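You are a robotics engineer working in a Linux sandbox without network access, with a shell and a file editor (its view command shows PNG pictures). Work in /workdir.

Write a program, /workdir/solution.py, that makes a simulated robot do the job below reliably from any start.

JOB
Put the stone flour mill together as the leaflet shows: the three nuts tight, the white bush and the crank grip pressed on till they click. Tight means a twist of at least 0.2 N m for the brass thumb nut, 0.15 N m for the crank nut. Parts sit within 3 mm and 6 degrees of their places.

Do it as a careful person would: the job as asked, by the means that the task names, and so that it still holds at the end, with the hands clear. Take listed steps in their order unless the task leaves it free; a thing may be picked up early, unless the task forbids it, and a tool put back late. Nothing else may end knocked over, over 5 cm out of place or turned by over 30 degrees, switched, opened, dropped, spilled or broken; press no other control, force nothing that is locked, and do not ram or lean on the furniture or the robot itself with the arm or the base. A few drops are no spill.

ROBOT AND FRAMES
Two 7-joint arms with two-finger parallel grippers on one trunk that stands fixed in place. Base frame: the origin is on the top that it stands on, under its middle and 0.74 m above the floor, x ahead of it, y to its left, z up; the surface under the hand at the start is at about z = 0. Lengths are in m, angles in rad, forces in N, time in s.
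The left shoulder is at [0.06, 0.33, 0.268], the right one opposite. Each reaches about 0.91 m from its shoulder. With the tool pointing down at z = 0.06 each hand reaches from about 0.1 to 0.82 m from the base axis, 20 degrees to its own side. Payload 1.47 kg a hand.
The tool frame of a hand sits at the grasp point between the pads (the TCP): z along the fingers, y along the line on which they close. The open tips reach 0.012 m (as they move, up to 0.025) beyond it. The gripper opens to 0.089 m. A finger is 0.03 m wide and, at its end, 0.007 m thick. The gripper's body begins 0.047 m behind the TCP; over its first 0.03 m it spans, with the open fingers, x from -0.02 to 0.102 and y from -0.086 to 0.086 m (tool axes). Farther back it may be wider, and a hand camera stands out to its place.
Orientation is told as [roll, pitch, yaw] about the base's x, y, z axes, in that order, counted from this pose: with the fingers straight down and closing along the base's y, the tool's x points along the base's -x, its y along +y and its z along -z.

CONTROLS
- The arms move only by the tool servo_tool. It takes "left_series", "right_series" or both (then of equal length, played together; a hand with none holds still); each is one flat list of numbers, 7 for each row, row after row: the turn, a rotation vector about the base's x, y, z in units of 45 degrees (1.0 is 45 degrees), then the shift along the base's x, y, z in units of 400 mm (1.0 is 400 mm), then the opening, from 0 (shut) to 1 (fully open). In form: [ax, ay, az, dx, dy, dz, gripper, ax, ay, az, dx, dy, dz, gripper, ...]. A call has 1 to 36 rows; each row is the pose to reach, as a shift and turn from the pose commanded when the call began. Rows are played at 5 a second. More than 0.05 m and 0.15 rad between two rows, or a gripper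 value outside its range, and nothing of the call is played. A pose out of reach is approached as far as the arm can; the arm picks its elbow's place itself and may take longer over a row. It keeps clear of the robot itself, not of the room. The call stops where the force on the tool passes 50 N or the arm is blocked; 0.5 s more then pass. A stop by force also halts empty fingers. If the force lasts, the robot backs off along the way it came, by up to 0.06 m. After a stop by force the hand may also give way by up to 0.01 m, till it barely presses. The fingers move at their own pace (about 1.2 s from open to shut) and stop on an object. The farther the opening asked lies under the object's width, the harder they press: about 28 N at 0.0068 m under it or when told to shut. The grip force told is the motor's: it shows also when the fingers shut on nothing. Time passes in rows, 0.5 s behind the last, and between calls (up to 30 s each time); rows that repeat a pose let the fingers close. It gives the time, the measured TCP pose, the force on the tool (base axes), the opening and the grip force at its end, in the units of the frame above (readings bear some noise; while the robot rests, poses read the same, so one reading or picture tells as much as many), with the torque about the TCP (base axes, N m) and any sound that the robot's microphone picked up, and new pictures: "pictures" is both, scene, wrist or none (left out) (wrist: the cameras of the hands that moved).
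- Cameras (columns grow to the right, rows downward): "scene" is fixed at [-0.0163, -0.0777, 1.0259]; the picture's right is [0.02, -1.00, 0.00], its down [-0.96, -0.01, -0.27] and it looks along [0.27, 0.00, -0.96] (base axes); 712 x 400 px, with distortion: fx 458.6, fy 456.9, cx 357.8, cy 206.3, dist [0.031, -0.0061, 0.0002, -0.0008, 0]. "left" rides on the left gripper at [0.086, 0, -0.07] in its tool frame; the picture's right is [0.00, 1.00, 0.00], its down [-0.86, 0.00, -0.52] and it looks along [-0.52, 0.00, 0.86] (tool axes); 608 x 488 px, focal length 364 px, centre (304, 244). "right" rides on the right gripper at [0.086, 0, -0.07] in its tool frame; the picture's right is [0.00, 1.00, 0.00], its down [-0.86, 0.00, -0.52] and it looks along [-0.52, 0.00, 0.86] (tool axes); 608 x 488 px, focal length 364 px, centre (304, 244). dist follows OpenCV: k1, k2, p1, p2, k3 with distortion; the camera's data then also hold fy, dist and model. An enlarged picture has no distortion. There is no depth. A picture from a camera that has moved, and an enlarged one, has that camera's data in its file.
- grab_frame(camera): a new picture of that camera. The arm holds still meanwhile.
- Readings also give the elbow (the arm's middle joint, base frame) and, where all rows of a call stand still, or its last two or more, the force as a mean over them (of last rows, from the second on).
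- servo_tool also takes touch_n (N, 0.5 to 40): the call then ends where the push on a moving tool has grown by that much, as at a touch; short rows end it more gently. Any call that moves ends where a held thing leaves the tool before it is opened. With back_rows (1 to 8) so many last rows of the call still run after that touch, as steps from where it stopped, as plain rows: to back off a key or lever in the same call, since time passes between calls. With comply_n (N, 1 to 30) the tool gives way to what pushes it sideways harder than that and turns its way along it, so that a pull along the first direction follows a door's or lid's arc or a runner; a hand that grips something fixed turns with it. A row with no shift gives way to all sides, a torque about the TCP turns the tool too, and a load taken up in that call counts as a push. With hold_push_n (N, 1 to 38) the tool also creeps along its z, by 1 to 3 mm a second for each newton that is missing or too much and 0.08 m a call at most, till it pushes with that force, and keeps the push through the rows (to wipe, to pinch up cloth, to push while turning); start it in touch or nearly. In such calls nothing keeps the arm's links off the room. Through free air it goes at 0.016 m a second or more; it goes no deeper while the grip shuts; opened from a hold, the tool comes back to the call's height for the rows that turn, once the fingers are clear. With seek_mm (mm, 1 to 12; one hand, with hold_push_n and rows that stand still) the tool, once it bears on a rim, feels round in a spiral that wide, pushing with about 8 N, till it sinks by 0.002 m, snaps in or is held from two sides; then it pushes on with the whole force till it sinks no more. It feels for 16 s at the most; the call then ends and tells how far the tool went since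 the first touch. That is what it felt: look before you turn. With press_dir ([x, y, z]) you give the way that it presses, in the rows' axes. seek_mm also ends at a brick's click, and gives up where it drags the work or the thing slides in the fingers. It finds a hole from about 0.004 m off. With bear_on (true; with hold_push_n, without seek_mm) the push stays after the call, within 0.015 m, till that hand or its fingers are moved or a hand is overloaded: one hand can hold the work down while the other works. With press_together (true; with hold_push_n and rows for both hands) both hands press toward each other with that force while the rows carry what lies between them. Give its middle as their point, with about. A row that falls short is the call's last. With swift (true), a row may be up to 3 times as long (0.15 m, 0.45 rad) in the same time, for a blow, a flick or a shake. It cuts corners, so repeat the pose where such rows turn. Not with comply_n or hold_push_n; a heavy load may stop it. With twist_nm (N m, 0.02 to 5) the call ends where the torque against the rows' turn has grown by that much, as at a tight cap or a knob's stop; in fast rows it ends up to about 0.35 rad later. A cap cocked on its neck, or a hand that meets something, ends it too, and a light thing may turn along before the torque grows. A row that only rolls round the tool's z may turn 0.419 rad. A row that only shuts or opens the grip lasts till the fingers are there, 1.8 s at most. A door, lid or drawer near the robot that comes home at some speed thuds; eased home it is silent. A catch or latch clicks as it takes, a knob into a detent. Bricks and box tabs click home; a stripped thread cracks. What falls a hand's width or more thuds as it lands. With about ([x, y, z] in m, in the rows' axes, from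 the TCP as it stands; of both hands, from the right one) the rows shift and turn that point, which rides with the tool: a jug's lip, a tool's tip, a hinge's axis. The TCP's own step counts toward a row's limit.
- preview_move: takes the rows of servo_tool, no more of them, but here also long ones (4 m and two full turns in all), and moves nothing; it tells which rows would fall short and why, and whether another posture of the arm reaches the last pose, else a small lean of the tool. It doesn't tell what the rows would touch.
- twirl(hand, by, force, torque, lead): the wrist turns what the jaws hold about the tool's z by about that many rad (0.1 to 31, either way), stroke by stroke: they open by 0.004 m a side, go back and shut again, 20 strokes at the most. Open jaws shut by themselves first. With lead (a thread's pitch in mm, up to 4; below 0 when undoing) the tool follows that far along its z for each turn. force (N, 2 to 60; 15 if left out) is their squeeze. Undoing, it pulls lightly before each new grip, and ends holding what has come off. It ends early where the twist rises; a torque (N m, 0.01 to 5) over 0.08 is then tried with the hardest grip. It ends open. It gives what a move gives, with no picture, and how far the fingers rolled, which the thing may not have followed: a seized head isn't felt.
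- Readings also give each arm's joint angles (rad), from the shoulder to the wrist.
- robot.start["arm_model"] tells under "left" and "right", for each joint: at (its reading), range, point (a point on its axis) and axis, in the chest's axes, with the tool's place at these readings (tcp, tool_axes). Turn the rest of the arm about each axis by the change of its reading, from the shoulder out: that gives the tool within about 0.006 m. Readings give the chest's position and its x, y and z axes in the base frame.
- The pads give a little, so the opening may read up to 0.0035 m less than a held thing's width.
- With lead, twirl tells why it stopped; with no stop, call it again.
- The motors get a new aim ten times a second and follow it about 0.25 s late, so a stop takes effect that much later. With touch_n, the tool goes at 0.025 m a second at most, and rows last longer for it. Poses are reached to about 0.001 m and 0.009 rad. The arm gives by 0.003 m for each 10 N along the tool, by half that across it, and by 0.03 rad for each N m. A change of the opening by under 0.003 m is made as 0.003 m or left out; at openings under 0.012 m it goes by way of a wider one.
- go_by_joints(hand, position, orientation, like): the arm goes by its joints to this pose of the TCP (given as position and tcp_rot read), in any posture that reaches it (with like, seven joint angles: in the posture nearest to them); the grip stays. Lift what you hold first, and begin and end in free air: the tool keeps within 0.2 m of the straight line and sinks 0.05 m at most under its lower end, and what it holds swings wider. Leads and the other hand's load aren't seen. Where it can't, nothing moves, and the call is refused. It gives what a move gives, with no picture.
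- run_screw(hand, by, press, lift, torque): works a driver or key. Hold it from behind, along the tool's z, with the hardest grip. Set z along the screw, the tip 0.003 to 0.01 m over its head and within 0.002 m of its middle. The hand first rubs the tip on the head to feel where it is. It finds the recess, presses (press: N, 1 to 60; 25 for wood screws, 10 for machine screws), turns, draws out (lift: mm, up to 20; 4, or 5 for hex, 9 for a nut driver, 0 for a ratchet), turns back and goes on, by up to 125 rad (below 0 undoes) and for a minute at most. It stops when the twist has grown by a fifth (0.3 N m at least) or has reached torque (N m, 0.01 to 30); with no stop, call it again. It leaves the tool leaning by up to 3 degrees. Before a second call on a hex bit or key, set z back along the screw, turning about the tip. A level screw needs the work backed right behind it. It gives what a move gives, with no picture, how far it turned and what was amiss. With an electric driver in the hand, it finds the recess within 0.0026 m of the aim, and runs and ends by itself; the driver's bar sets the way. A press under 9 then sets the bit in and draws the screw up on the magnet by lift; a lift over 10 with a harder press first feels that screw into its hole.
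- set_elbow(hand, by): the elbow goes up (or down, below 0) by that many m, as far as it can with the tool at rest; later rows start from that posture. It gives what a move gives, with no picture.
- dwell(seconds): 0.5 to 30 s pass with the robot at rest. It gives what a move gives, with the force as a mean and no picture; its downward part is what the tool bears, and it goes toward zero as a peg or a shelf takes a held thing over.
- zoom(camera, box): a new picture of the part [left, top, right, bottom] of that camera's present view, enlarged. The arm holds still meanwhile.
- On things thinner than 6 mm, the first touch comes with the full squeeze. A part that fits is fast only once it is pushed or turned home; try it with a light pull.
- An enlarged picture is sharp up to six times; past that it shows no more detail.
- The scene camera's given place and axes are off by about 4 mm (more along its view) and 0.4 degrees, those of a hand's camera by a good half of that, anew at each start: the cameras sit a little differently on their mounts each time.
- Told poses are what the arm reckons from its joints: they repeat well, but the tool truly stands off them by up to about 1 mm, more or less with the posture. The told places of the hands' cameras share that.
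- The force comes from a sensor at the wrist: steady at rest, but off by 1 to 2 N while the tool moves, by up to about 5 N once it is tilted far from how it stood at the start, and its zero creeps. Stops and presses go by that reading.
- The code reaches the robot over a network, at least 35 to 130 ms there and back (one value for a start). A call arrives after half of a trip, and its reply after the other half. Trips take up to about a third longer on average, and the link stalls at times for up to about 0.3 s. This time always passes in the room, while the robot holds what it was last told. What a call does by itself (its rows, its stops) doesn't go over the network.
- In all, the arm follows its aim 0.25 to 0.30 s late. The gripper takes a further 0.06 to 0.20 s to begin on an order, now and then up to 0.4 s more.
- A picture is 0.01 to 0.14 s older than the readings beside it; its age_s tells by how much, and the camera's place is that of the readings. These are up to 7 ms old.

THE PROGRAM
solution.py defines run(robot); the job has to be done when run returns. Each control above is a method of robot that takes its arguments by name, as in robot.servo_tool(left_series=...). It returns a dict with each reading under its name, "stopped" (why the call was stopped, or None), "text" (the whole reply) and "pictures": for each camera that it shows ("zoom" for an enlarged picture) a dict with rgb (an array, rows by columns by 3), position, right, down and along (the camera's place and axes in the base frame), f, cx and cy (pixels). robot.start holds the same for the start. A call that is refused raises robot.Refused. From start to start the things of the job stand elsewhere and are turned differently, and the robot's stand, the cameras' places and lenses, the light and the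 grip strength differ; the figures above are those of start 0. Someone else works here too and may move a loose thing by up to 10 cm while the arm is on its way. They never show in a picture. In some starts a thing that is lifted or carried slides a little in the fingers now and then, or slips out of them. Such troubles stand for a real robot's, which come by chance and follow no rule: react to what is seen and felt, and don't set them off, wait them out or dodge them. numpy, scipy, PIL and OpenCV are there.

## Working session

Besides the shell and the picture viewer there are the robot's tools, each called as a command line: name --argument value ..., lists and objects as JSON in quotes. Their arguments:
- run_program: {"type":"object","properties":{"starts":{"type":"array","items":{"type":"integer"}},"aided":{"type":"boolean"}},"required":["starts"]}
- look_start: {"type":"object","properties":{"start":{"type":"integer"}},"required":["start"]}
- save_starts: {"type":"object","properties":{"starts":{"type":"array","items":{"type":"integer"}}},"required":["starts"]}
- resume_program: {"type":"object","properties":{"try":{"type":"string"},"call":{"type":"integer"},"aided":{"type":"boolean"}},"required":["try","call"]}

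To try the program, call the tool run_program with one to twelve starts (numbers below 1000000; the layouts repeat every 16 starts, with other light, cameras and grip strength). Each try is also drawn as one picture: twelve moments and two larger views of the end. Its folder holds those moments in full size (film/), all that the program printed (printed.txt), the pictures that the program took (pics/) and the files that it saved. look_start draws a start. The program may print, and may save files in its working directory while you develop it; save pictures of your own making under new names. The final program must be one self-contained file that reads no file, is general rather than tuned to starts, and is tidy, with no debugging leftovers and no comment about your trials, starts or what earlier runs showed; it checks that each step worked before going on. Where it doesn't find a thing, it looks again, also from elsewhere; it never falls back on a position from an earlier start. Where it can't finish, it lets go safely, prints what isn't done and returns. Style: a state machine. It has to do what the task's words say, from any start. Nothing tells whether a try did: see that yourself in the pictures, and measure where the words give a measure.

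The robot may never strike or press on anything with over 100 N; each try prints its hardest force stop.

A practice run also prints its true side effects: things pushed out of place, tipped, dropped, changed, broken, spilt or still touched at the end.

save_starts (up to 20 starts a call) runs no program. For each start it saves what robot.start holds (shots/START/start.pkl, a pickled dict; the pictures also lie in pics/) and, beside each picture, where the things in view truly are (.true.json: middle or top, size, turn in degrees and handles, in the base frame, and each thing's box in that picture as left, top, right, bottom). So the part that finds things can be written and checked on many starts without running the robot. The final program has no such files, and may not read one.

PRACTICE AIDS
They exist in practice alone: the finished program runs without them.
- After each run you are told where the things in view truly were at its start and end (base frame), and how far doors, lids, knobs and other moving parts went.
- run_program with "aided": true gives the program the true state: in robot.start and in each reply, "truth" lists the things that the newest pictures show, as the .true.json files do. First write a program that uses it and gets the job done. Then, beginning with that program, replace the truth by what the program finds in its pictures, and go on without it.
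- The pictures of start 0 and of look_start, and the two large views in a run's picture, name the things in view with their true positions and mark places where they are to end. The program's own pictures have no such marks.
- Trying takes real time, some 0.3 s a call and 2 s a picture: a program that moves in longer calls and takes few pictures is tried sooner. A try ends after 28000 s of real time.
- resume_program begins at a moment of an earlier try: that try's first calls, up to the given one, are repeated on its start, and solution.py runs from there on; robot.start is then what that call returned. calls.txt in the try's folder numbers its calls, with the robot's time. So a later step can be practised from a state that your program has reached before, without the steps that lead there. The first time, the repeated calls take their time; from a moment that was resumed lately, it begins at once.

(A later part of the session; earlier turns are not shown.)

```bash
cd /workdir/work; cat src/g_plan.py
```

```text
# ---------------------------------------------------------------- planning

DRAWER_RUN = 0.042
HAUL = 0.05
STAND_OFF = 0.06
CLAMP_SLACK = 0.028
PITCHES = (0, 0.2, -0.2, 0.4, -0.4, 0.6, -0.6)


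@dataclass
class Errand:
    """One trip with one part. The grasp is the tool's pose in the part's frame; the rest is how the part
    will lie when it is put on the table."""
    thing: Thing
    arm: Arm
    hold: Hold
    grasp: Pose
    rest: Pose
    ease: float
    merit: float
    goal: Pose = None
    step: Step = None

    def to(self, goal, ease, step=None):
        wind = [self.arm.posture(pose @ self.grasp)[0][6] for pose in (self.thing.pose, goal)] if ease > 0 else (0, 0)
        return Errand(self.thing, self.arm, self.hold, self.grasp, self.rest, min(self.ease, ease),
                      self.merit + 0.3 * ease - 0.02 * abs(wind[1] - wind[0]), goal, step)

    @property
    def rank(self):
        return self.ease > 0, self.ease + self.merit

    def attitude(self):
        return attitude(settled(self.thing.kind, self.rest))

    def laden(self):
        return np.vstack([hand_points(self.hold.opening), self.grasp.inverse(part_points(self.thing.kind))])


def best(errands):
    return max(errands, key=lambda errand: errand.rank, default=None)


def feasible(errand):
    return errand is not None and errand.ease > 0


def grasp_pose(spot, hold, heading, pitch=0.0):
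    """The tool with its tips at a spot; when it is pitched, with their lower corner there."""
    corner = np.sign(pitch) * np.array([10 * MM, 0.0, -0.5 * MM])
    return hand_pose(spot, heading, pitch) @ Pose(corner - (0.0, 0.0, tip_length(hold.width)))


def resting(kind, R):
    """A part in this attitude on the table, with its middle over the origin."""
    return Pose((*-(R @ kind.middle)[:2], -(part_points(kind) @ R[2]).min()), R)


def settled(kind, pose):
    """Where a part comes to lie that is let go in this pose: it tips over its lowest edge toward upright."""
    fall = pose.lean - max(lean for lean in np.abs(kind.leans) if lean < pose.lean + 0.1)
    if fall < 0.1:
        return pose
    edge = min(pose(part_points(kind)), key=lambda point: point[2])
    R = turned(fall * unit(cross(pose.R[:, 2], UP)))
    return resting(kind, R @ pose.R).shifted((edge + R @ (pose(kind.middle) - edge)) * (1, 1, 0))


def attitude(pose):
    """0 for a part that stands upright, 1 for one on its side, 2 for one upside down."""
    return int(np.searchsorted((0.4, 2.3), pose.lean))


def side_holds(kind, hold):
    """For a part on its side: holds, their places along its axis, and their headings against it."""
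    yield hold, max(hold.spot[2], 0.65 * kind.height), 0.0
    if kind in (SHAFT, PILLAR):
        yield from ((hold, share * kind.height, 0.0) for share in (0.2, 0.45))
    if kind not in (SHAFT, HOPPER, SPRING):
        yield Hold(kind.height / MM, 0), kind.height / 2, math.pi / 2


def grasps(thing, any_way):
    """The ways to take a part: the hold, the grasp, how awkward it is, and how the part will then be put down."""
    kind, pose, hold = thing.kind, thing.pose, thing.kind.holds[0]
    upright, as_it_lies = resting(kind, np.eye(3)), resting(kind, pose.R)
    if attitude(pose) == 0:
        for number, hold in enumerate(kind.holds if any_way else [hold]):
            for heading, pitch in itertools.product(hold.headings, PITCHES if any_way else (0,)):
                yield hold, grasp_pose(hold.spot, hold, heading, pitch), abs(pitch) + 0.2 * number, upright
    elif any_way and attitude(pose) == 1:
        x, y, z = pose((*hold.spot[:2], max(hold.spot[2], 0.65 * kind.height)))
        spot, heading = (x, y, max(z - 10 * MM, MM)), math.atan2(pose.R[1, 2], pose.R[0, 2])
        for turn, pitch in ((0, 0.9), (0, 1.05), (math.pi, -0.6), (0, 0.5), (math.pi, -0.3)):
            if pose.lean - abs(pitch) < 1.0:
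                yield hold, pose.inverse @ grasp_pose(spot, hold, heading + turn, pitch), 0.0, upright
        for other, at, side in side_holds(kind, hold):
            x, y, z = pose((0, 0, at))
            for turn, pitch in itertools.product((side, side + math.pi), PITCHES):
                tool = grasp_pose((x, y, max(z - 10 * MM, MM)), other, heading + turn, pitch)
                yield other, pose.inverse @ tool, abs(pitch) + 5 * abs(at - kind.middle[2]), as_it_lies
    elif any_way:
        spot, lean = (*pose((*hold.spot[:2], kind.middle[2]))[:2], MM), math.pi / 2 if math.pi / 2 in kind.leans else 1.36
        for heading, pitch in itertools.product(hold.headings, (1.05, *PITCHES)):
            tool = grasp_pose(spot, hold, pose.yaw + heading, pitch)
            yield hold, pose.inverse @ tool, abs(pitch), as_it_lies
            if pitch in (1.05, -0.6):
                axis = -np.sign(pitch) * tool.R[:, 1]
                turn = angle_about(axis, pose.R[:, 2], UP) % TURN - lean
                yield hold, pose.inverse @ tool, 0.0, resting(kind, turned(turn * axis) @ pose.R)


def spins(pose, period):
    return [pose.spun(angle) for angle in np.arange(0, TURN - 0.01, period or TURN / 24)]


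def sagging(seat):
    """A drawer that has been started into its opening and hangs there."""
    return seat @ Pose((0, 0, -2.6 * MM), turned((0.06, 0, 0)))


def track(start, goal):
    """The outlines of the base as it is dragged to a goal, and may turn on the way."""
    rim = along(level(BASE.solids[0].loops[0], 0), 0.01)[0]
    return np.vstack([pose.spun(slew * min(7 * apart(pose.p, start.p), 0.3))(rim)
                      for pose in line(start, goal, 0.012) for slew in (-1, 0, 1)])


class Planner:
    """Chooses hands, grasps and places so that every move is within reach and clear."""

    def __init__(self, room):
        self.room = room
        self.site = None
        self.busy = None

    def spaces(self, without):
        return {arm: Space(self.room, arm, without) for arm in self.room.arms}

    def picks(self, thing, spaces, any_way):
        picks = []
        for hold, grasp, awkward, rest in grasps(thing, any_way):
            tool, points = thing.pose @ grasp, hand_points(hold.opening)
            body = points[points[:, 2] < -0.035]
            if any_way and min(clearance(tool(body), thing.columns), (rest @ grasp)(body)[:, 2].min() - 3 * MM) < 2 * MM:
                continue
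            for arm, space in spaces.items():
                ease = space.ease(tool, points)
                merit = 0.3 * ease - awkward + 0.15 * (arm is self.busy)
                picks.append(Errand(thing, arm, hold, grasp, rest, ease, merit))
        return sorted(picks, key=lambda pick: pick.rank, reverse=True)

    @staticmethod
    def placing(space, pick, goal, step):
        """The ease of putting a part at its goal."""
        if step is None:
            return space.ease(goal @ pick.grasp, pick.laden)
        points = hand_points(pick.hold.opening)
        if step.kind is DRAWER:
            return min(space.ease(drawn_out(goal, 0.012) @ pick.grasp, points),
                       space.ease(drawn_out(goal, DRAWER_RUN + 0.008) @ pick.grasp, pick.laden))
        return space.ease(goal.raised(0.01) @ pick.grasp, points, max(step.entry - step.at[2], 0.03) + 0.01)

    def direct(self, thing, goals, step, without=()):
        """The best single trip of a part to one of the goals."""
        spaces, known, errands = self.spaces((thing, *without)), {}, []
        picks = [pick for pick in self.picks(thing, spaces, step is None) if pick.ease > 0]
        for arm in self.room.arms:
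            for pick, goal in itertools.product([pick for pick in picks if pick.arm is arm][:12], goals):
                tool = goal @ pick.grasp
                key = (arm, *np.round([*tool.p, *tool.R[:, 0]], 3))
                if key not in known:
                    known[key] = self.placing(spaces[arm], pick, goal, step)
                errands.append(pick.to(goal, known[key], step))
        return best(errands)

    def blocker(self, errand):
        """The loose part that is most in the way of an errand."""
        points = [(errand.thing.pose @ errand.grasp)(hand_points(errand.hold.opening))]
        if errand.goal:
            runs = (0.0, DRAWER_RUN + 0.008) if errand.step and errand.step.kind is DRAWER else (0.0,)
            points += [(drawn_out(errand.goal, run) @ errand.grasp)(errand.laden) for run in runs]
        return min((thing for thing in self.room.movable if thing is not errand.thing),
                   key=lambda thing: min(clearance(some, thing.columns, 0.2) for some in points))

    def free_spots(self, thing):
        """Spots with room for a part and the fingers, off the base's and the drawer's way; nearest first."""
        site, floor = self.site or self.room.base.pose, self.room.floor
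        front = 0.05 if self.room.done(step_of(DRAWER)) else 0.15
        columns = [*self.room.fixed, *map(foot_of, self.room.arms),
                   column(*site((0, -front / 2, 0))[:2], 1, half=(0.085, 0.055 + front / 2), yaw=site.yaw),
                   *(column(*pose.p[:2], 1, 0.09) for pose in line(self.room.base.pose, site, 0.02) if self.site),
                   *(piece for other in self.room.things if other is not thing for piece in other.columns)]
        spare = gaps(floor, columns)[0].min(axis=1) - apart(thing.kind.low, thing.kind.high) / 2.5
        cost = sum(np.linalg.norm(floor - place * (1, 1, 0), axis=1) for place in (thing.middle, site.p))
        spots = []
        for i in np.argsort(cost - 4 * np.minimum(spare, 0.04)):
            if spare[i] > 0.016 and all(apart(floor[i], spot) > 0.035 for spot in spots):
                spots.append(floor[i])
        return spots

    def put_away(self, picks, spaces, suits=lambda errand: True):
        """A trip to the nearest free spot that suits, with one of these grasps."""
        thing, narrow = picks[0].thing, []
        spots = self.free_spots(thing)
        for spot in spots[:60] + spots[60::3]:
            errands = []
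            for pick, turn in itertools.product(picks, np.arange(12) * TURN / 12):
                goal = flat(*spot, turn) @ pick.rest
                errands.append(pick.to(goal, self.placing(spaces[pick.arm], pick, goal, None)))
            errands.sort(key=lambda errand: errand.rank, reverse=True)
            for errand in filter(feasible, errands[:12 if Thing(thing.kind, picks[0].rest).period else 1]):
                if errand.ease < min(0.5, picks[-1].ease):
                    narrow.append(errand)
                elif suits(errand):
                    return errand
        return next(filter(suits, sorted(narrow, key=lambda errand: -errand.ease)[:20]), None)

    def aside(self, thing, suits=lambda errand: True, waiting=()):
        """Moves a part to a free spot, as near upright as it can be; if it is hemmed in, its neighbour goes first."""
        spaces = self.spaces((thing,))
        picks = [pick for pick in self.picks(thing, spaces, True) if pick.ease > 0]
        for way_up in range(3):
            few = [pick for arm in spaces
                   for pick in [pick for pick in picks if pick.arm is arm and pick.attitude == way_up][:2]]
            few.sort(key=lambda pick: -pick.ease)
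            errand = few and (self.put_away(few, spaces, suits)
                              or way_up < attitude(thing.pose) and self.put_away(few, spaces))
            if errand:
                return errand
        pick = best(self.picks(thing, self.spaces((thing, *self.room.movable)), True))
        if not picks and feasible(pick) and thing not in waiting:
            return self.aside(self.blocker(pick), waiting=(*waiting, thing))
        return None

    def toward(self, thing, goals, step):
        """The next trip that gets a part nearer to one of the goals."""
        errand = self.direct(thing, goals, step)
        if feasible(errand):
            return errand
        errand = self.direct(thing, goals, step, self.room.movable)
        if feasible(errand):
            return self.aside(self.blocker(errand))

        def suits(trip):
            moved = Thing(thing.kind, settled(thing.kind, trip.goal))
            if trip.attitude:
                picks = self.picks(moved, self.spaces((thing,)), True)
                return any(pick.attitude < trip.attitude and pick.ease > 0.5 for pick in picks)
            then = self.direct(moved, goals, step, (thing, *self.room.movable))
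            return feasible(then) and then.ease > 0.2

        return self.aside(thing, suits)

    def tow(self):
        """A drag of the base toward its site; what lies in its way goes first."""
        base, spaces = self.room.base, self.spaces(self.room.mill)
        way = self.site.p - base.pose.p
        goal = base.pose.shifted(unit(way) * min(np.linalg.norm(way), HAUL))
        for thing in self.room.movable:
            if clearance(track(base.pose, goal), thing.columns) < 6 * MM:
                return self.aside(thing)
        picks = [pick for pick in self.picks(base, spaces, True) if pick.ease > 0]
        for pick in picks:
            pick.merit += 0.5 * abs((goal @ pick.grasp).R[:, 1] @ unit(way))
        errand = best(pick.to(goal, spaces[pick.arm].ease(goal @ pick.grasp, hand_points(pick.hold.opening)))
                      for pick in picks)
        return errand if feasible(errand) else None

    def errand_for(self, step):
        room, base = self.room, self.room.base.pose
        if not room.done(LEAFLET[0]) and not self.workable(base, 0.4 if self.site else 0.1):
            self.site = self.site and Pose(self.site.p, base.R)
            if not (self.site and self.workable(self.site, 0.5)):
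                self.site = self.better_site()
            return self.site and self.tow()
        self.site = None
        lane = [column(*base((0, -0.11, 0))[:2], 1, half=(0.052, 0.065), yaw=base.yaw)]
        for thing in room.movable if step.kind is DRAWER else ():
            if clearance(thing.pose(part_points(thing.kind)), lane) < 0 and thing.kind is not DRAWER:
                return self.aside(thing)
        goals = spins(room.seat(step), step.period)
        if step.kind is CRANK:
            eases = [self.clamp(goal, CRANK.height, room.fitted(SHAFT))[0] for goal in goals]
            goals = [goal for goal, ease in zip(goals, eases) if ease >= min(0.8, max(eases))]
        things = sorted((thing for thing in room.loose if thing.kind is step.kind),
                        key=lambda thing: apart(thing.pose.p, goals[0].p))
        return next(filter(None, (self.toward(thing, goals, step) for thing in things)), None)

    def over(self, spot, hold, without, arms=None, other_tool=None):
        """The ease, arm and pose with which a hand best works at a spot from above, free to turn."""
        choices = []
        for arm in arms or self.room.arms:
            space = Space(self.room, arm, without, other_tool)
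            tool = arm.wound(grasp_pose(spot, hold, 0.0), 0.0)
            choices.append((space.ease(tool, swept_points(hold.opening)), arm, tool))
        return max(choices, key=lambda choice: choice[0] * (1.1 if choice[1] is self.busy else 1.0))

    def at_knob(self, drawer):
        """The ease, arm and grasp with which a hand best takes the drawer's knob and pushes it home."""
        points, choices = hand_points(DRAWER_KNOB.opening), []
        home = drawn_out(self.room.seat(step_of(DRAWER)), 8 * MM - step_of(DRAWER).proud)
        for (arm, space), heading in itertools.product(self.spaces((drawer,)).items(), DRAWER_KNOB.headings):
            grasp = grasp_pose(DRAWER_KNOB.spot, DRAWER_KNOB, heading)
            choices.append((min(space.ease(pose.raised(5 * MM) @ grasp, points) for pose in (drawer.pose, home)), arm, grasp))
        return max(choices, key=lambda choice: choice[0] * (1.1 if choice[1] is self.busy else 1.0))

    def clamp(self, crank, width, *without, nut=True):
        """The ease, arm and pose with which a level hand best closes over the crank's end and leaves room
        for the other hand at the nut; and that hand's pose."""
        centre, points, choices = crank((*PIN.middle[:2], width / 2)), hand_points(width + CLAMP_SLACK), []
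        for arm in self.room.arms:
            space = Space(self.room, arm, without)
            for slant, side in itertools.product(np.radians(range(-90, 91, 15)), (UP, -UP)):
                way = -about_z(crank.yaw + slant)[:, 0]
                tool = Pose(centre, np.column_stack([cross(side, way), side, way])).advanced(0.011 - tip_length(width))
                ease = min(space.ease(tool, points, 0.0), space.ease(tool.advanced(-STAND_OFF), points))
                choices.append((ease - 0.05 * abs(slant), arm, tool, None))
        choices.sort(key=lambda choice: -choice[0])
        if nut:
            hold, few = CRANK_NUT.holds[0], choices[:4]
            spot = np.append(crank.p[:2], step_of(CRANK_NUT).at[2]) + hold.spot
            partners = [self.over(spot, hold, without, [self.room.other(arm)], tool) for _, arm, tool, _ in few]
            choices = [(min(choice[0], ease), *choice[1:3], tool) for choice, (ease, _, tool) in zip(few, partners)]
        return max(choices, key=lambda choice: choice[0])

    def workable(self, site, least):
        """Whether the steps that need the most room have this much ease, with the base at a site
        and loose parts gone."""
        trial = Room(self.room.arms)
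        trial.clutter = self.room.fixed
        trial.things = [Thing(BASE, site), *(thing for thing in self.room.loose if thing not in self.room.movable)]
        planner = Planner(trial)
        spaces = planner.spaces(())

        def eases(step):
            thing, hold = Thing(step.kind, trial.seat(step, BASE)), step.kind.holds[0]
            if step.kind is NUT:
                return [planner.over(thing.pose(hold.spot), hold, ())[0]]
            if step.kind is DRAWER and planner.at_knob(Thing(DRAWER, sagging(thing.pose)))[0] <= least:
                return []
            if step.kind is CRANK:
                return (planner.clamp(goal, CRANK.height)[0] for goal in spins(thing.pose, SIXTH))
            return (self.placing(space, Errand(thing, arm, hold, grasp, Pose(), 1, 0), thing.pose, step)
                    for arm, space in spaces.items() for _, grasp, _, _ in grasps(thing, False))

        return all(any(ease > least for ease in eases(step))
                   for step in LEAFLET if step.kind in (DRAWER, BRIDGE, NUT, CRANK))

    def better_site(self):
        """A workable site for the base, as near as may be to where it stands, with few parts in the way."""
        room, base, sites = self.room, self.room.base.pose, []
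        fixed = [*room.fixed, *map(foot_of, room.arms)]
        room_now = min(clearance(track(base, base), fixed) - 2 * MM, 0.01)
        for far, bearing in itertools.product((0.03, 0.05, 0.075, 0.1, 0.14, 0.19, 0.25), np.arange(16) * TURN / 16):
            site = base.shifted(far * about_z(bearing)[:, 0])
            outlines = track(base, site)
            if site.p[0] > 0.15 and clearance(outlines, fixed) > room_now:
                in_way = sum(clearance(outlines, thing.columns) < 6 * MM for thing in room.loose)
                sites.append((0.3 * in_way + 10 * far, site))
        sites.sort(key=lambda pair: pair[0])
        return next((site for _, site in sites if self.workable(site, 0.7)), None)
```

```bash
cd /workdir/work; cat src/d_arm.py src/e_room.py
```

```text
# ---------------------------------------------------------------- the arms

OPEN = 0.0888
DOWN = np.diag([-1.0, 1.0, -1.0])
MOUNT = Pose((0.0855, 0.0, -0.0695), turned((0.0, -0.5436, 0.0)) @ about_z(math.pi / 2))
SIDES = ("left", "right")
UPPER_ARM, FOREARM, ELBOW_SET, WRIST, WRIST_OFFSET = 0.2977, 0.3512, 0.2225, 0.247, 0.076
LINK_RADIUS = 0.055


class Trouble(Exception):
    """A step did not go as it should; the state machine decides what comes next."""


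def hand_pose(p, yaw, pitch=0.0):
    """A tool pose with the fingers down, pitched about the line on which they close."""
    return Pose(p, about_z(yaw) @ turned((0.0, pitch, 0.0)) @ DOWN)


def tip_length(opening):
    """How far the finger tips reach beyond the TCP."""
    return math.sqrt(0.055 ** 2 - (0.035465 - (OPEN - opening) / 2) ** 2) - 0.030


def line(start, goal, step=0.04, turn=0.13):
    """Rows from one pose straight to another."""
    swing = turn_of(goal.R @ start.R.T)
    count = max(1, math.ceil(np.linalg.norm(goal.p - start.p) / step), math.ceil(np.linalg.norm(swing) / turn))
    return [Pose(start.p + (goal.p - start.p) * share, turned(swing * share) @ start.R)
            for share in np.arange(1, count + 1) / count]


def path(start, legs):
    """Rows along several legs, each a goal with the length of its rows."""
    rows = []
    for goal, step in legs:
        rows += line(rows[-1] if rows else start, goal, step)
    return rows


def fingers(opening):
    """The two fingers as solids in the tool's frame."""
    half, tip = opening / 2 / MM, tip_length(opening) / MM
    return [Box(-15, 15, side * half, side * (half + thick), tip - high, tip - low)
            for side in (-1, 1) for thick, low, high in ((7.3, 0, 11), (14, 11, 58))]


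def hand_body(opening):
    """The rest of the gripper, its camera and the wrist as solids in the tool's frame."""
    half, tip = opening / 2 / MM, tip_length(opening) / MM
    knuckle = min(86, half + 50)
    return [Box(-19, 19, -half - 25, half + 25, -70, tip - 58), Box(-27, 27, -50, 50, -100, -47),
            Box(-19, 19, -knuckle, knuckle, -100, -min(35 + 0.6 * half, 58)), Box(-38, 38, -50, 50, -160, -100),
            Box(27, 103, -17, 17, -100, -62), Box(-56, -35, -25, 25, -118, -78), Box(-46, 46, -46, 46, -300, -160)]


def finger_lines(opening):
    """The straight edges of the fingers that their own camera sees."""
    half, tip = opening / 2 / MM, tip_length(opening) / MM - 1.25
    lines = []
    for s in (-1, 1):
        lines += [[(-10, s * half, tip), (10, s * half, tip)],
                  [(-14, s * half, tip - 5), (-14, s * half, tip - 32)],
                  [(15, s * (half + 6.95), tip - 5), (15, s * (half + 6.95), tip - 16)]]
    return [Wire(points, closed=False) for points in lines]


def camera_mount(pictures):
    """How a camera sits on its hand, from where its pictures show the open fingers."""
    freedom = Freedom((8 * MM,) * 3, (5 * MM,) * 3 + (0.003,) * 3, pivot=MOUNT.p)
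    mounts = [fit_model(finger_lines(OPEN), Pose(), [View(picture, MOUNT)], freedom).pose.inverse for picture in pictures]
    shift = np.median([mount.p for mount in mounts], axis=0)
    return min(mounts, key=lambda mount: np.linalg.norm(mount.p - shift)) @ MOUNT


class Arm:
    """One arm: its latest readings, the pose it was last told, what it holds, and its camera."""

    def __init__(self, robot, side):
        self.robot, self.side = robot, side
        self.sign = 1 if side == "left" else -1
        self.model = {name: np.array(value, float) for name, value in robot.start["arm_model"][side].items()}
        self.chest = np.array(robot.start["chest position"], float)
        self.shoulder = self.chest + self.model["point"][0]
        self.parking = hand_pose(self.shoulder * (1, 1, 0) + (0.02, self.sign * 0.42, 0.35), -self.sign * TURN / 4)
        self.mount, self.lens, self.grey = MOUNT, robot.start["pictures"][side], None
        self.opening = OPEN
        self.load = self.in_hand = self.retreat = None
        self.clicks = 0
        self.note(robot.start)
        self.aim = self.tool

    def note(self, reply):
        def reading(name):
            return np.array(reply[f"{self.side}_{name}"], float)

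        self.tool = Pose(reading("position"), Rotation.from_euler("xyz", reading("tcp_rot")).as_matrix() @ DOWN)
        self.force, self.joints = reading("wrist_force"), reading("joint angles")
        self.width, self.squeeze = float(reading("gripper_width")), float(reading("gripper_force"))
        self.clicks += any(sound in str(reply.get("heard")) for sound in ("snap", "click"))
        self.reply = reply
        if self.load:
            self.load.pose = self.tool @ self.in_hand

    @property
    def spine(self):
        """Points along the arm from its foot to its wrist."""
        return np.vstack([np.linspace(self.shoulder * (1, 1, 0), self.shoulder, 9), self.frames(self.joints)[1]])

    # -- posture

    def posture(self, pose):
        """The joint angles that reach a pose with the elbow straight up, and the spare reach."""
        hub, z = pose((0.0, 0.0, -WRIST)) - self.shoulder, pose.R[:, 2]
        forearm = unit(hub * (1, 1, 0))
        for _ in range(6):
            offset = unit(forearm - (forearm @ z) * z)
            x, y, up = hub - WRIST_OFFSET * offset
            bearing, out = math.atan2(y, x), math.hypot(x, y)
            span = math.hypot(out, up)
            bend = (UPPER_ARM ** 2 + span ** 2 - FOREARM ** 2) / (2 * UPPER_ARM * span)
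            upper = math.atan2(up, out) + math.acos(min(max(bend, -1), 1))
            fore = math.atan2(up - UPPER_ARM * math.sin(upper), out - UPPER_ARM * math.cos(upper)) - ELBOW_SET
            forearm = np.array([math.cos(fore) * math.cos(bearing), math.cos(fore) * math.sin(bearing), math.sin(fore)])
        across = np.array([-math.sin(bearing), math.cos(bearing), 0.0])
        roll = angle_about(forearm, across, cross(forearm, z))
        wind = angle_about(z, offset, pose.R[:, 0])
        joints = np.array([-self.sign * bearing, 1.392 - upper, 0.0, 0.1815 + upper - fore, -self.sign * roll,
                           math.acos(min(max(forearm @ z, -1), 1)), -self.sign * wind])
        return joints, UPPER_ARM + FOREARM - 5 * MM - span

    def frames(self, joints):
        """The tool's pose at these joint angles, and points along the arm from the shoulder to the wrist."""
        pose, points = Pose(self.chest), []
        for point, R in zip(self.model["point"], turned(self.model["axis"] * (joints - self.model["at"])[:, None])):
            points.append(pose(point))
            pose = pose @ Pose(point - R @ point, R)
        links = np.vstack([np.linspace(points[a], points[b], 6)[1:] for a, b in ((1, 3), (3, 4))])
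        return pose @ Pose(self.model["tcp"], self.model["tool_axes"].T), links

    def swing(self, start, goal):
        """What the arm passes through when its joints turn evenly from one posture to another."""
        count = 3 + int(np.abs(goal - start) @ (20, 15, 10, 15, 8, 8, 3))
        return [self.frames(joints) for joints in np.linspace(start, goal, count)]

    def wound(self, pose, angle):
        """A pose with the fingers down, turned till the last joint stands at this angle."""
        return pose.spun(self.sign * (angle - self.posture(pose)[0][6]))

    def within_reach(self, pose):
        inward = unit((self.shoulder - pose.p) * (1, 1, 0))
        for _ in range(60):
            if self.posture(pose)[1] >= 0.008:
                break
            pose = pose.shifted(0.004 * inward)
        return pose

    # -- motion

    def series(self, rows):
        values, turn = [], np.zeros(3)
        for pose in rows:
            short = turn_of(pose.R @ self.aim.R.T)
            turn = short if np.linalg.norm(short - turn) < math.pi else short - TURN * unit(short)
            values += [*turn / (math.pi / 4), *(pose.p - self.aim.p) / 0.4, min(max(self.opening / OPEN, 0.0), 1.0)]
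        return [float(value) for value in values]

    def servo(self, rows, **options):
        self.note(self.robot.servo_tool(**{f"{self.side}_series": self.series(rows)}, pictures="none", **options))

    def arrived(self, goal):
        """Tells whether the tool got to where it was sent, and keeps track of the pose it was told."""
        off, twist, load = self.tool.p - goal.p, turn_of(self.tool.R @ goal.R.T), np.linalg.norm(self.force)
        there = np.linalg.norm(off) < (4 + 0.4 * load) * MM and np.linalg.norm(twist) < 0.04
        there, trust = there and not self.reply["stopped"], 0.15 * (load < 4)
        self.aim = Pose(goal.p + trust * off, turned(trust * twist) @ goal.R) if there else self.tool
        return there

    def play(self, rows, **options):
        """Plays rows and tells whether all of them were reached."""
        while rows:
            now, rows = rows[:36], rows[36:]
            self.servo(now, **options)
            if not self.arrived(now[-1]):
                return False
        return True

    def move(self, goal, step=0.04, **options):
        return self.play(line(self.aim, goal, step), **options)

    def roll(self, angle, step=0.4, **options):
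        """Turns the tool clockwise about its own axis, once the jaws are at their opening."""
        angles = np.linspace(0, angle, 1 + math.ceil(abs(angle) / step))
        return self.play([self.aim @ flat(0, 0, yaw=part) for part in angles], **options)

    def wind_to(self, angle):
        """Rolls till the last joint stands at this angle, counted clockwise."""
        return self.roll(angle + self.sign * self.joints[6])

    def set_opening(self, opening):
        self.opening = opening
        self.play([self.aim])

    def shut_on(self, width):
        """Shuts the jaws, and makes sure that they hold something of this width."""
        self.set_opening(0.0)
        if self.squeeze < 20:
            self.play([self.aim] * 3)
        if abs(self.width - width) > 2.5 * MM:
            raise Trouble(f"the jaws closed to {self.width / MM:.0f} mm")

    def swing_to(self, goal, joints):
        """Goes by the joints to a pose and posture, or else along the same way in rows."""
        orientation = Rotation.from_matrix(goal.R @ DOWN).as_euler("xyz")
        try:
            self.note(self.robot.go_by_joints(hand=self.side, position=goal.p.tolist(),
                                              orientation=orientation.tolist(), like=joints.tolist()))
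        except self.robot.Refused:
            stops = [tool for tool, _ in self.swing(self.joints, joints)[1:-1]] + [goal]
            return self.play(path(self.aim, [(stop, 0.04) for stop in stops]))
        return self.arrived(goal)

    def twirl(self, by, torque):
        """Screws on what lies between the jaws, and tells whether the torque was reached."""
        self.note(self.robot.twirl(hand=self.side, by=by, torque=torque, lead=THREAD / MM))
        self.aim, self.opening = self.tool, self.width
        return "torque" in str(self.reply["stopped"])

    def back_off(self):
        """Opens the jaws a little and goes back to the free pose that the tool came from."""
        goal, self.retreat, self.opening = self.retreat, None, min(self.width + 0.016, OPEN)
        self.play([self.aim] + line(self.aim, Pose(goal.p, self.aim.R), 0.012))

    def lean(self, force):
        """Presses straight down till something clicks, making up for the arm's give."""
        outward, start = unit((self.aim.p - self.shoulder) * (1, 1, 0)), self.aim
        clicks = self.clicks
        for _ in range(16):
            more = min(force + 2 - self.force[2], 4)
            goal = self.aim.shifted(MM * (0.12 * self.force * (1, 1, 0) - more * (0.45 * UP + 0.2 * outward)))
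            self.servo([goal])
            self.aim = self.tool if self.reply["stopped"] else goal
            sunk = start.p[2] - self.tool.p[2]
            if self.clicks > clicks or self.reply["stopped"] or self.force[2] > force or sunk > 6 * MM:
                break
        self.move(start, 4 * MM)

    def haul(self, shift):
        """Drags a heavy thing over the table with part of its weight taken off, and then eases off."""
        start, end = self.aim, self.aim.raised(3 * MM).shifted(shift + 5 * MM * unit(shift))
        self.servo(path(start, [(start.raised(3 * MM), MM), (end, 4 * MM)]))
        self.aim = self.tool if self.reply["stopped"] else end
        self.move(Pose((*self.tool.p[:2], start.p[2]), start.R), 3 * MM)

    # -- the camera

    def view_of(self, picture, tool=None):
        tool = tool or self.tool
        return View(picture, tool @ self.mount, [(fingers(self.width), tool)])

    def shots(self, pictures):
        """Shots from wide pictures, each with the tool's pose and the robot's links.
        The first ones also tell how the camera sits and how it shows the table."""
        if self.grey is None:
            self.mount = camera_mount([picture for picture, _, _ in pictures])
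            self.grey = table_grey([self.view_of(picture) for picture, _, _ in pictures])
        return [Shot(self.view_of(picture, tool), self.grey, links) for picture, tool, links in pictures]

    def picture(self):
        return self.robot.grab_frame(camera=self.side)["pictures"][self.side]

    def close_view(self, points, margin=4 * MM):
        """An enlarged picture that takes in the given points."""
        whole = self.view_of(self.lens)
        size = whole.size.astype(float)
        pixels = np.clip(whole.project(points), 0, size)
        span = np.ptp(pixels, axis=0) + 2 * margin / abs(whole.grain(np.mean(points, axis=0)))
        half = size / 2 * np.clip((span / size).max(), 1 / 6, 1.0)
        middle = np.clip((pixels.min(0) + pixels.max(0)) / 2, half, size - half)
        box = [int(round(value)) for value in (*(middle - half), *(middle + half))]
        return self.view_of(self.robot.zoom(camera=self.side, box=box)["pictures"]["zoom"])


# ---------------------------------------------------------------- the room

def skin(box, gap):
    """Points on the faces of a box."""
    axes = [np.linspace(a, b, math.ceil((b - a) / gap) + 1) for a, b in zip(box.low, box.high)]
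    points = np.array(np.meshgrid(*axes)).reshape(3, -1).T
    return points[(np.isclose(points, box.low) | np.isclose(points, box.high)).any(axis=1)]


@functools.lru_cache(maxsize=None)
def hand_skin(millimetres):
    opening = millimetres * MM
    return np.vstack([skin(box, 8 * MM) for box in fingers(opening)]
                     + [skin(box, max(12 * MM, -0.2 * box.high[2])) for box in hand_body(opening)])


def hand_points(opening):
    """Points all over the fingers, the gripper, its camera and the wrist."""
    return hand_skin(round(min(max(opening, 0.0), OPEN) / MM))


def swept_points(opening):
    """The same for a hand that turns all the way round."""
    points = hand_points(opening)
    return np.vstack([points[i % 7::7] @ about_z(i * TURN / 16) for i in range(16)])


@functools.lru_cache(maxsize=None)
def solid_points(solid):
    if isinstance(solid, Lathe):
        return np.vstack([solid.at + level(arc(r, count=17), z) for r, z in solid.profile])
    return np.vstack([along(level(solid.loops[0], z), 6 * MM)[0] for z in (solid.low[2], solid.high[2])])


@functools.lru_cache(maxsize=None)
def part_points(kind):
    return np.vstack([solid_points(solid) for solid in kind.solids if not isinstance(solid, Wire)])


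def column(x, y, top, radius=0.0, half=None, yaw=0.0):
    """An upright obstacle: a round one, or an oblong one of these half sizes."""
    return (x, y, math.cos(yaw), math.sin(yaw), *(half or (0.0, 0.0)), radius, top)


def columns_of(solids, pose):
    for solid in solids:
        middle, half = pose((solid.low + solid.high) / 2), (solid.high - solid.low) / 2
        top = middle[2] + np.abs(pose.R[2]) @ half
        if isinstance(solid, Lathe) and abs(pose.R[2, 2]) > 0.95:
            yield column(*middle[:2], top, half[0])
        elif not isinstance(solid, Wire):
            level_axis = np.abs(pose.R[2]).argmin()
            yaw = math.atan2(pose.R[1, level_axis], pose.R[0, level_axis])
            yield column(*middle[:2], top, half=tuple((np.abs(about_z(-yaw) @ pose.R) @ half)[:2]), yaw=yaw)


def gaps(points, columns):
    """For each point and column, how far the point is beside it and how far above it."""
    x, y, c, s, a, b, radius, top = np.asarray(columns, np.float32).T
    points = np.asarray(points, np.float32)
    dx, dy = points[:, :1] - x, points[:, 1:2] - y
    u, v = np.abs(c * dx + s * dy) - a, np.abs(c * dy - s * dx) - b
    beside = np.hypot(np.maximum(u, 0), np.maximum(v, 0)) + np.minimum(np.maximum(u, v), 0) - radius
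    return beside, points[:, 2:] - top


def clearance(points, columns, enough=0.04):
    """How near the points come to any column; below zero they are within one."""
    low, high = points.min(axis=0), points.max(axis=0)
    beside, above = gaps([(*(low + high)[:2] / 2, low[2])], columns)
    near = (beside[0] < apart(low, high) / 2 + enough) & (above[0] < enough)
    if not near.any():
        return enough
    columns = np.asarray(columns)[near]
    beside, above = gaps(points[points[:, 2] < columns[:, 7].max() + enough], columns)
    gap = np.hypot(np.maximum(beside, 0), np.maximum(above, 0)) + np.minimum(np.maximum(beside, above), 0)
    return min(float(gap.min()), enough)


TRUNK = [column(0, 0, 0.05, 0.058), column(-0.022, 0, 0.118, half=(0.1, 0.03)), column(-0.03, 0, 1.0, 0.045)]


def foot_of(arm):
    return column(*arm.shoulder[:2], 0.34, 0.066)


@dataclass(eq=False)
class Thing:
    """A part on the table, in a hand or, with its step, on the mill. A stray one may lie any way up."""
    kind: Kind
    pose: Pose
    step: Step = None
    fast: bool = False
    stray: bool = False

    @property
    def middle(self):
        return self.pose(self.kind.middle)

    @property
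    def corners(self):
        return self.pose(self.kind.corners)

    @property
    def top(self):
        return self.corners[:, 2].max()

    @property
    def period(self):
        """The turn about the vertical after which it looks the same; none if it always does."""
        return self.kind.period if abs(self.pose.R[2, 2]) > 0.9 else TURN

    @property
    def columns(self):
        return list(columns_of(self.kind.solids, self.pose))


class Room:
    """What is known to stand within the arms' reach, the clutter that was there from the start, the spots seen to be
    table, the poses that an arm failed to get to, and the parts that were not where they were thought to be."""

    def __init__(self, arms):
        self.arms = arms
        self.things, self.clutter, self.foreign, self.holders, self.denied, self.doubts = [], [], [], [], [], []
        self.floor = np.zeros((0, 3))

    def other(self, arm):
        return self.arms[1 - self.arms.index(arm)]

    @property
    def mill(self):
        return [thing for thing in self.things if thing.step or thing.kind is BASE]

    @property
    def loose(self):
        return [thing for thing in self.things if not thing.step and thing.kind is not BASE]

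    @property
    def movable(self):
        """The loose parts that can be put aside; the shaft only stands in its holder."""
        return [thing for thing in self.loose if thing.kind is not SHAFT or thing.pose.lean > 0.5]

    @property
    def base(self):
        return self.fitted(BASE)

    def fitted(self, kind):
        return next(thing for thing in self.mill if thing.kind is kind)

    @property
    def fixed(self):
        """What is not to be moved, as columns."""
        return [*TRUNK, *self.clutter, *(holder.columns[0] for holder in self.holders)]

    @property
    def missing(self):
        kit = collections.Counter([BASE] + [step.kind for step in LEAFLET])
        return list((kit - collections.Counter(thing.kind for thing in self.things)).elements())

    def add(self, things, shots):
        for thing in things:
            if thing.kind is BASE:
                thing.pose = lettered_way(thing, shots)
            elif thing.kind is HOLDER:
                self.holders, thing = [thing], Thing(SHAFT, thing.pose.raised(5 * MM))
            self.things.append(thing)

    def done(self, step):
        return next((thing for thing in self.things if thing.step is step), None)

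    def seat(self, step, mate=None):
        """Where a step's part comes to rest, going by the part it ends on or by another mate."""
        frame = self.fitted(mate or step.onto).pose
        home = flat(*frame(step.at * (1, 1, 0))[:2], step.at[2], frame.yaw)
        return drawn_out(home, step.proud) if step.kind is DRAWER else home.raised(step.proud)

    def move_mill(self, pose):
        before, after = (flat(*each.p[:2], yaw=each.yaw) for each in (self.base.pose, pose))
        for thing in self.mill:
            thing.pose = after @ before.inverse @ thing.pose

    def bodies(self, around):
        """The parts that may hide some of this one."""
        return [(thing.kind.solids, thing.pose) for thing in self.things
                if around.kind.solids[0] not in thing.kind.solids and apart(thing.middle, around.middle) < 0.2]


class Space:
    """What one arm has to keep clear of, with the other arm parked or at a given pose."""

    def __init__(self, room, arm, without=(), other_tool=None):
        self.room, self.arm, other = room, arm, room.other(arm)
        tool, links = other.frames(other.posture(other_tool or other.parking)[0])
        columns = [*room.fixed, foot_of(other), *columns_of(fingers(0.05) + hand_body(0.05), tool),
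                   *(column(x, y, z + LINK_RADIUS, LINK_RADIUS) for x, y, z in links),
                   *(piece for thing in room.things if thing not in without for piece in thing.columns)]
        self.for_links, self.for_hand = np.array(columns), np.array(columns + [foot_of(arm)])
        self.housing = other.shoulder + (0.025, 0, 0)

    def leeway(self, tool):
        """How far the gripper and its camera are from the zone that the robot keeps free round the other shoulder."""
        return min(apart(point, self.housing) - radius + np.interp(point[2], (0.13, 0.25, 0.4), (0.04, 0.0, -0.02))
                   for point, radius in ((tool((0, 0, -0.06)), 0.18), (tool(MOUNT.p), 0.145)))

    def lifted(self, pose, height):
        """A pose raised to a height, and moved over as far as it takes for the arm to get there."""
        pose = pose.raised(max(0.0, height - pose.p[2]))
        for _ in range(3):
            away = unit((pose.p - self.housing) * (1, 1, 0))
            pose = self.arm.within_reach(pose.shifted(away * 1.2 * max(0.012 - self.leeway(pose), 0.0)))
        return pose

    def gap(self, tool, links, points):
        return min(clearance(tool(points), self.for_hand), clearance(links, self.for_links, 0.1) - LINK_RADIUS,
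                   self.leeway(tool) + 0.012)

    def comfort(self, tool):
        """How far the arm is from its limits at a pose: above zero it gets there, from one on with room to spare."""
        joints, reach = self.arm.posture(tool)
        wrist = tool((0.0, 0.0, -WRIST))
        if any(arm is self.arm and apart(pose.p, tool.p) < 0.02 and pose.angle_to(tool) < 0.3
               for arm, pose in self.room.denied):
            return -1.0
        return min((2.75 - max(abs(joints[4]), abs(joints[6]))) / 0.6, (3.15 - joints[3]) / 0.1, (reach - 0.008) / 0.04,
                   (joints[5] - 0.05 - 0.3 * min(abs(joints[4]), 1)) / 0.15, self.leeway(tool) / 0.03,
                   *((apart(wrist, arm.shoulder) - 0.185) / 0.04 for arm in self.room.arms))

    def ease(self, tool, points, rise=0.06):
        """Like comfort, for a hand that comes down to a pose and has to pass what stands there."""
        comfort = min(self.comfort(tool), self.comfort(tool.raised(rise)))
        if comfort < 0:
            return comfort
        links = self.arm.frames(self.arm.posture(tool)[0])[1]
        over_table = tool(points[points[:, 2] < -0.03])[:, 2].min()
        room = (min(self.gap(tool, links, points), over_table) - 3 * MM) / 0.012
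        return min(comfort, room, 1.0) + 0.04 * (min(comfort, 3) + min(room, 3)) * (room > 0)

    def passage(self, start, goal, points, margin):
        """The stops (pose and joints) within a clear swing between two postures, close enough to follow it;
        None if it isn't clear. The margin is a function of the tool's place."""
        frames = self.arm.swing(start, goal)
        if any(self.gap(tool, links, points) < margin(tool.p) or tool(points)[:, 2].min() < 0.02 for tool, links in frames):
            return None
        places = np.array([tool.p for tool, _ in frames])
        bulge = np.linalg.norm(places - np.linspace(places[0], places[-1], len(places)), axis=1).max()
        sag = min(places[0, 2], places[-1, 2]) - places[:, 2].min()
        legs = math.ceil(math.sqrt(max(bulge / 0.16, sag / 0.035, 1.0)))
        return [(self.arm.frames(joints)[0], joints) for joints in np.linspace(start, goal, legs + 1)[1:-1]]

    def ways(self, goal):
        """The stops of ways to above a goal: straight across and ever higher, and then with a detour."""
        arm = self.arm

        def ends(height):
            return [self.lifted(pose, height) for pose in (arm.aim, goal)]

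        yield from map(ends, np.arange(0.06, 0.42, 0.02))
        for height in (0.3, 0.38, 0.2):
            (first, last), detours = ends(height), []
            for out, bearing, end in itertools.product((0.33, 0.45), np.arange(-1.6, 1.7, 0.4), (first, last)):
                stop = hand_pose(arm.shoulder * (1, 1, 0) + about_z(bearing) @ (out, 0, height), 0.0)
                detours.append(arm.wound(stop, arm.posture(end)[0][6]))
            detours.sort(key=lambda stop: apart(stop.p, first.p) + apart(stop.p, last.p))
            yield from ([first, stop, last] for stop in detours if self.comfort(stop) > 0)

    def route(self, goal, points):
        """The pose to rise to and the stops to swing through, on a way with room to spare or else a narrow one."""
        arm = self.arm
        here, plain = min(self.gap(*arm.frames(arm.joints), points), 0.005), arm.posture(arm.tool)[0]
        for margin in (lambda place: 0.018, lambda place: min(0.005, here - 2 * MM + 0.1 * apart(place, arm.tool.p))):
            for stops in self.ways(goal):
                postures, swings = [arm.posture(stop)[0] for stop in stops], []
                postures[0] = arm.joints + wrap(postures[0] - plain)
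                for start, end, stop in zip(postures, postures[1:], stops[1:]):
                    between = self.passage(start, end, points, margin)
                    if between is None:
                        break
                    swings += [*between, (stop, end)]
                else:
                    return stops[0], swings
        return None
```

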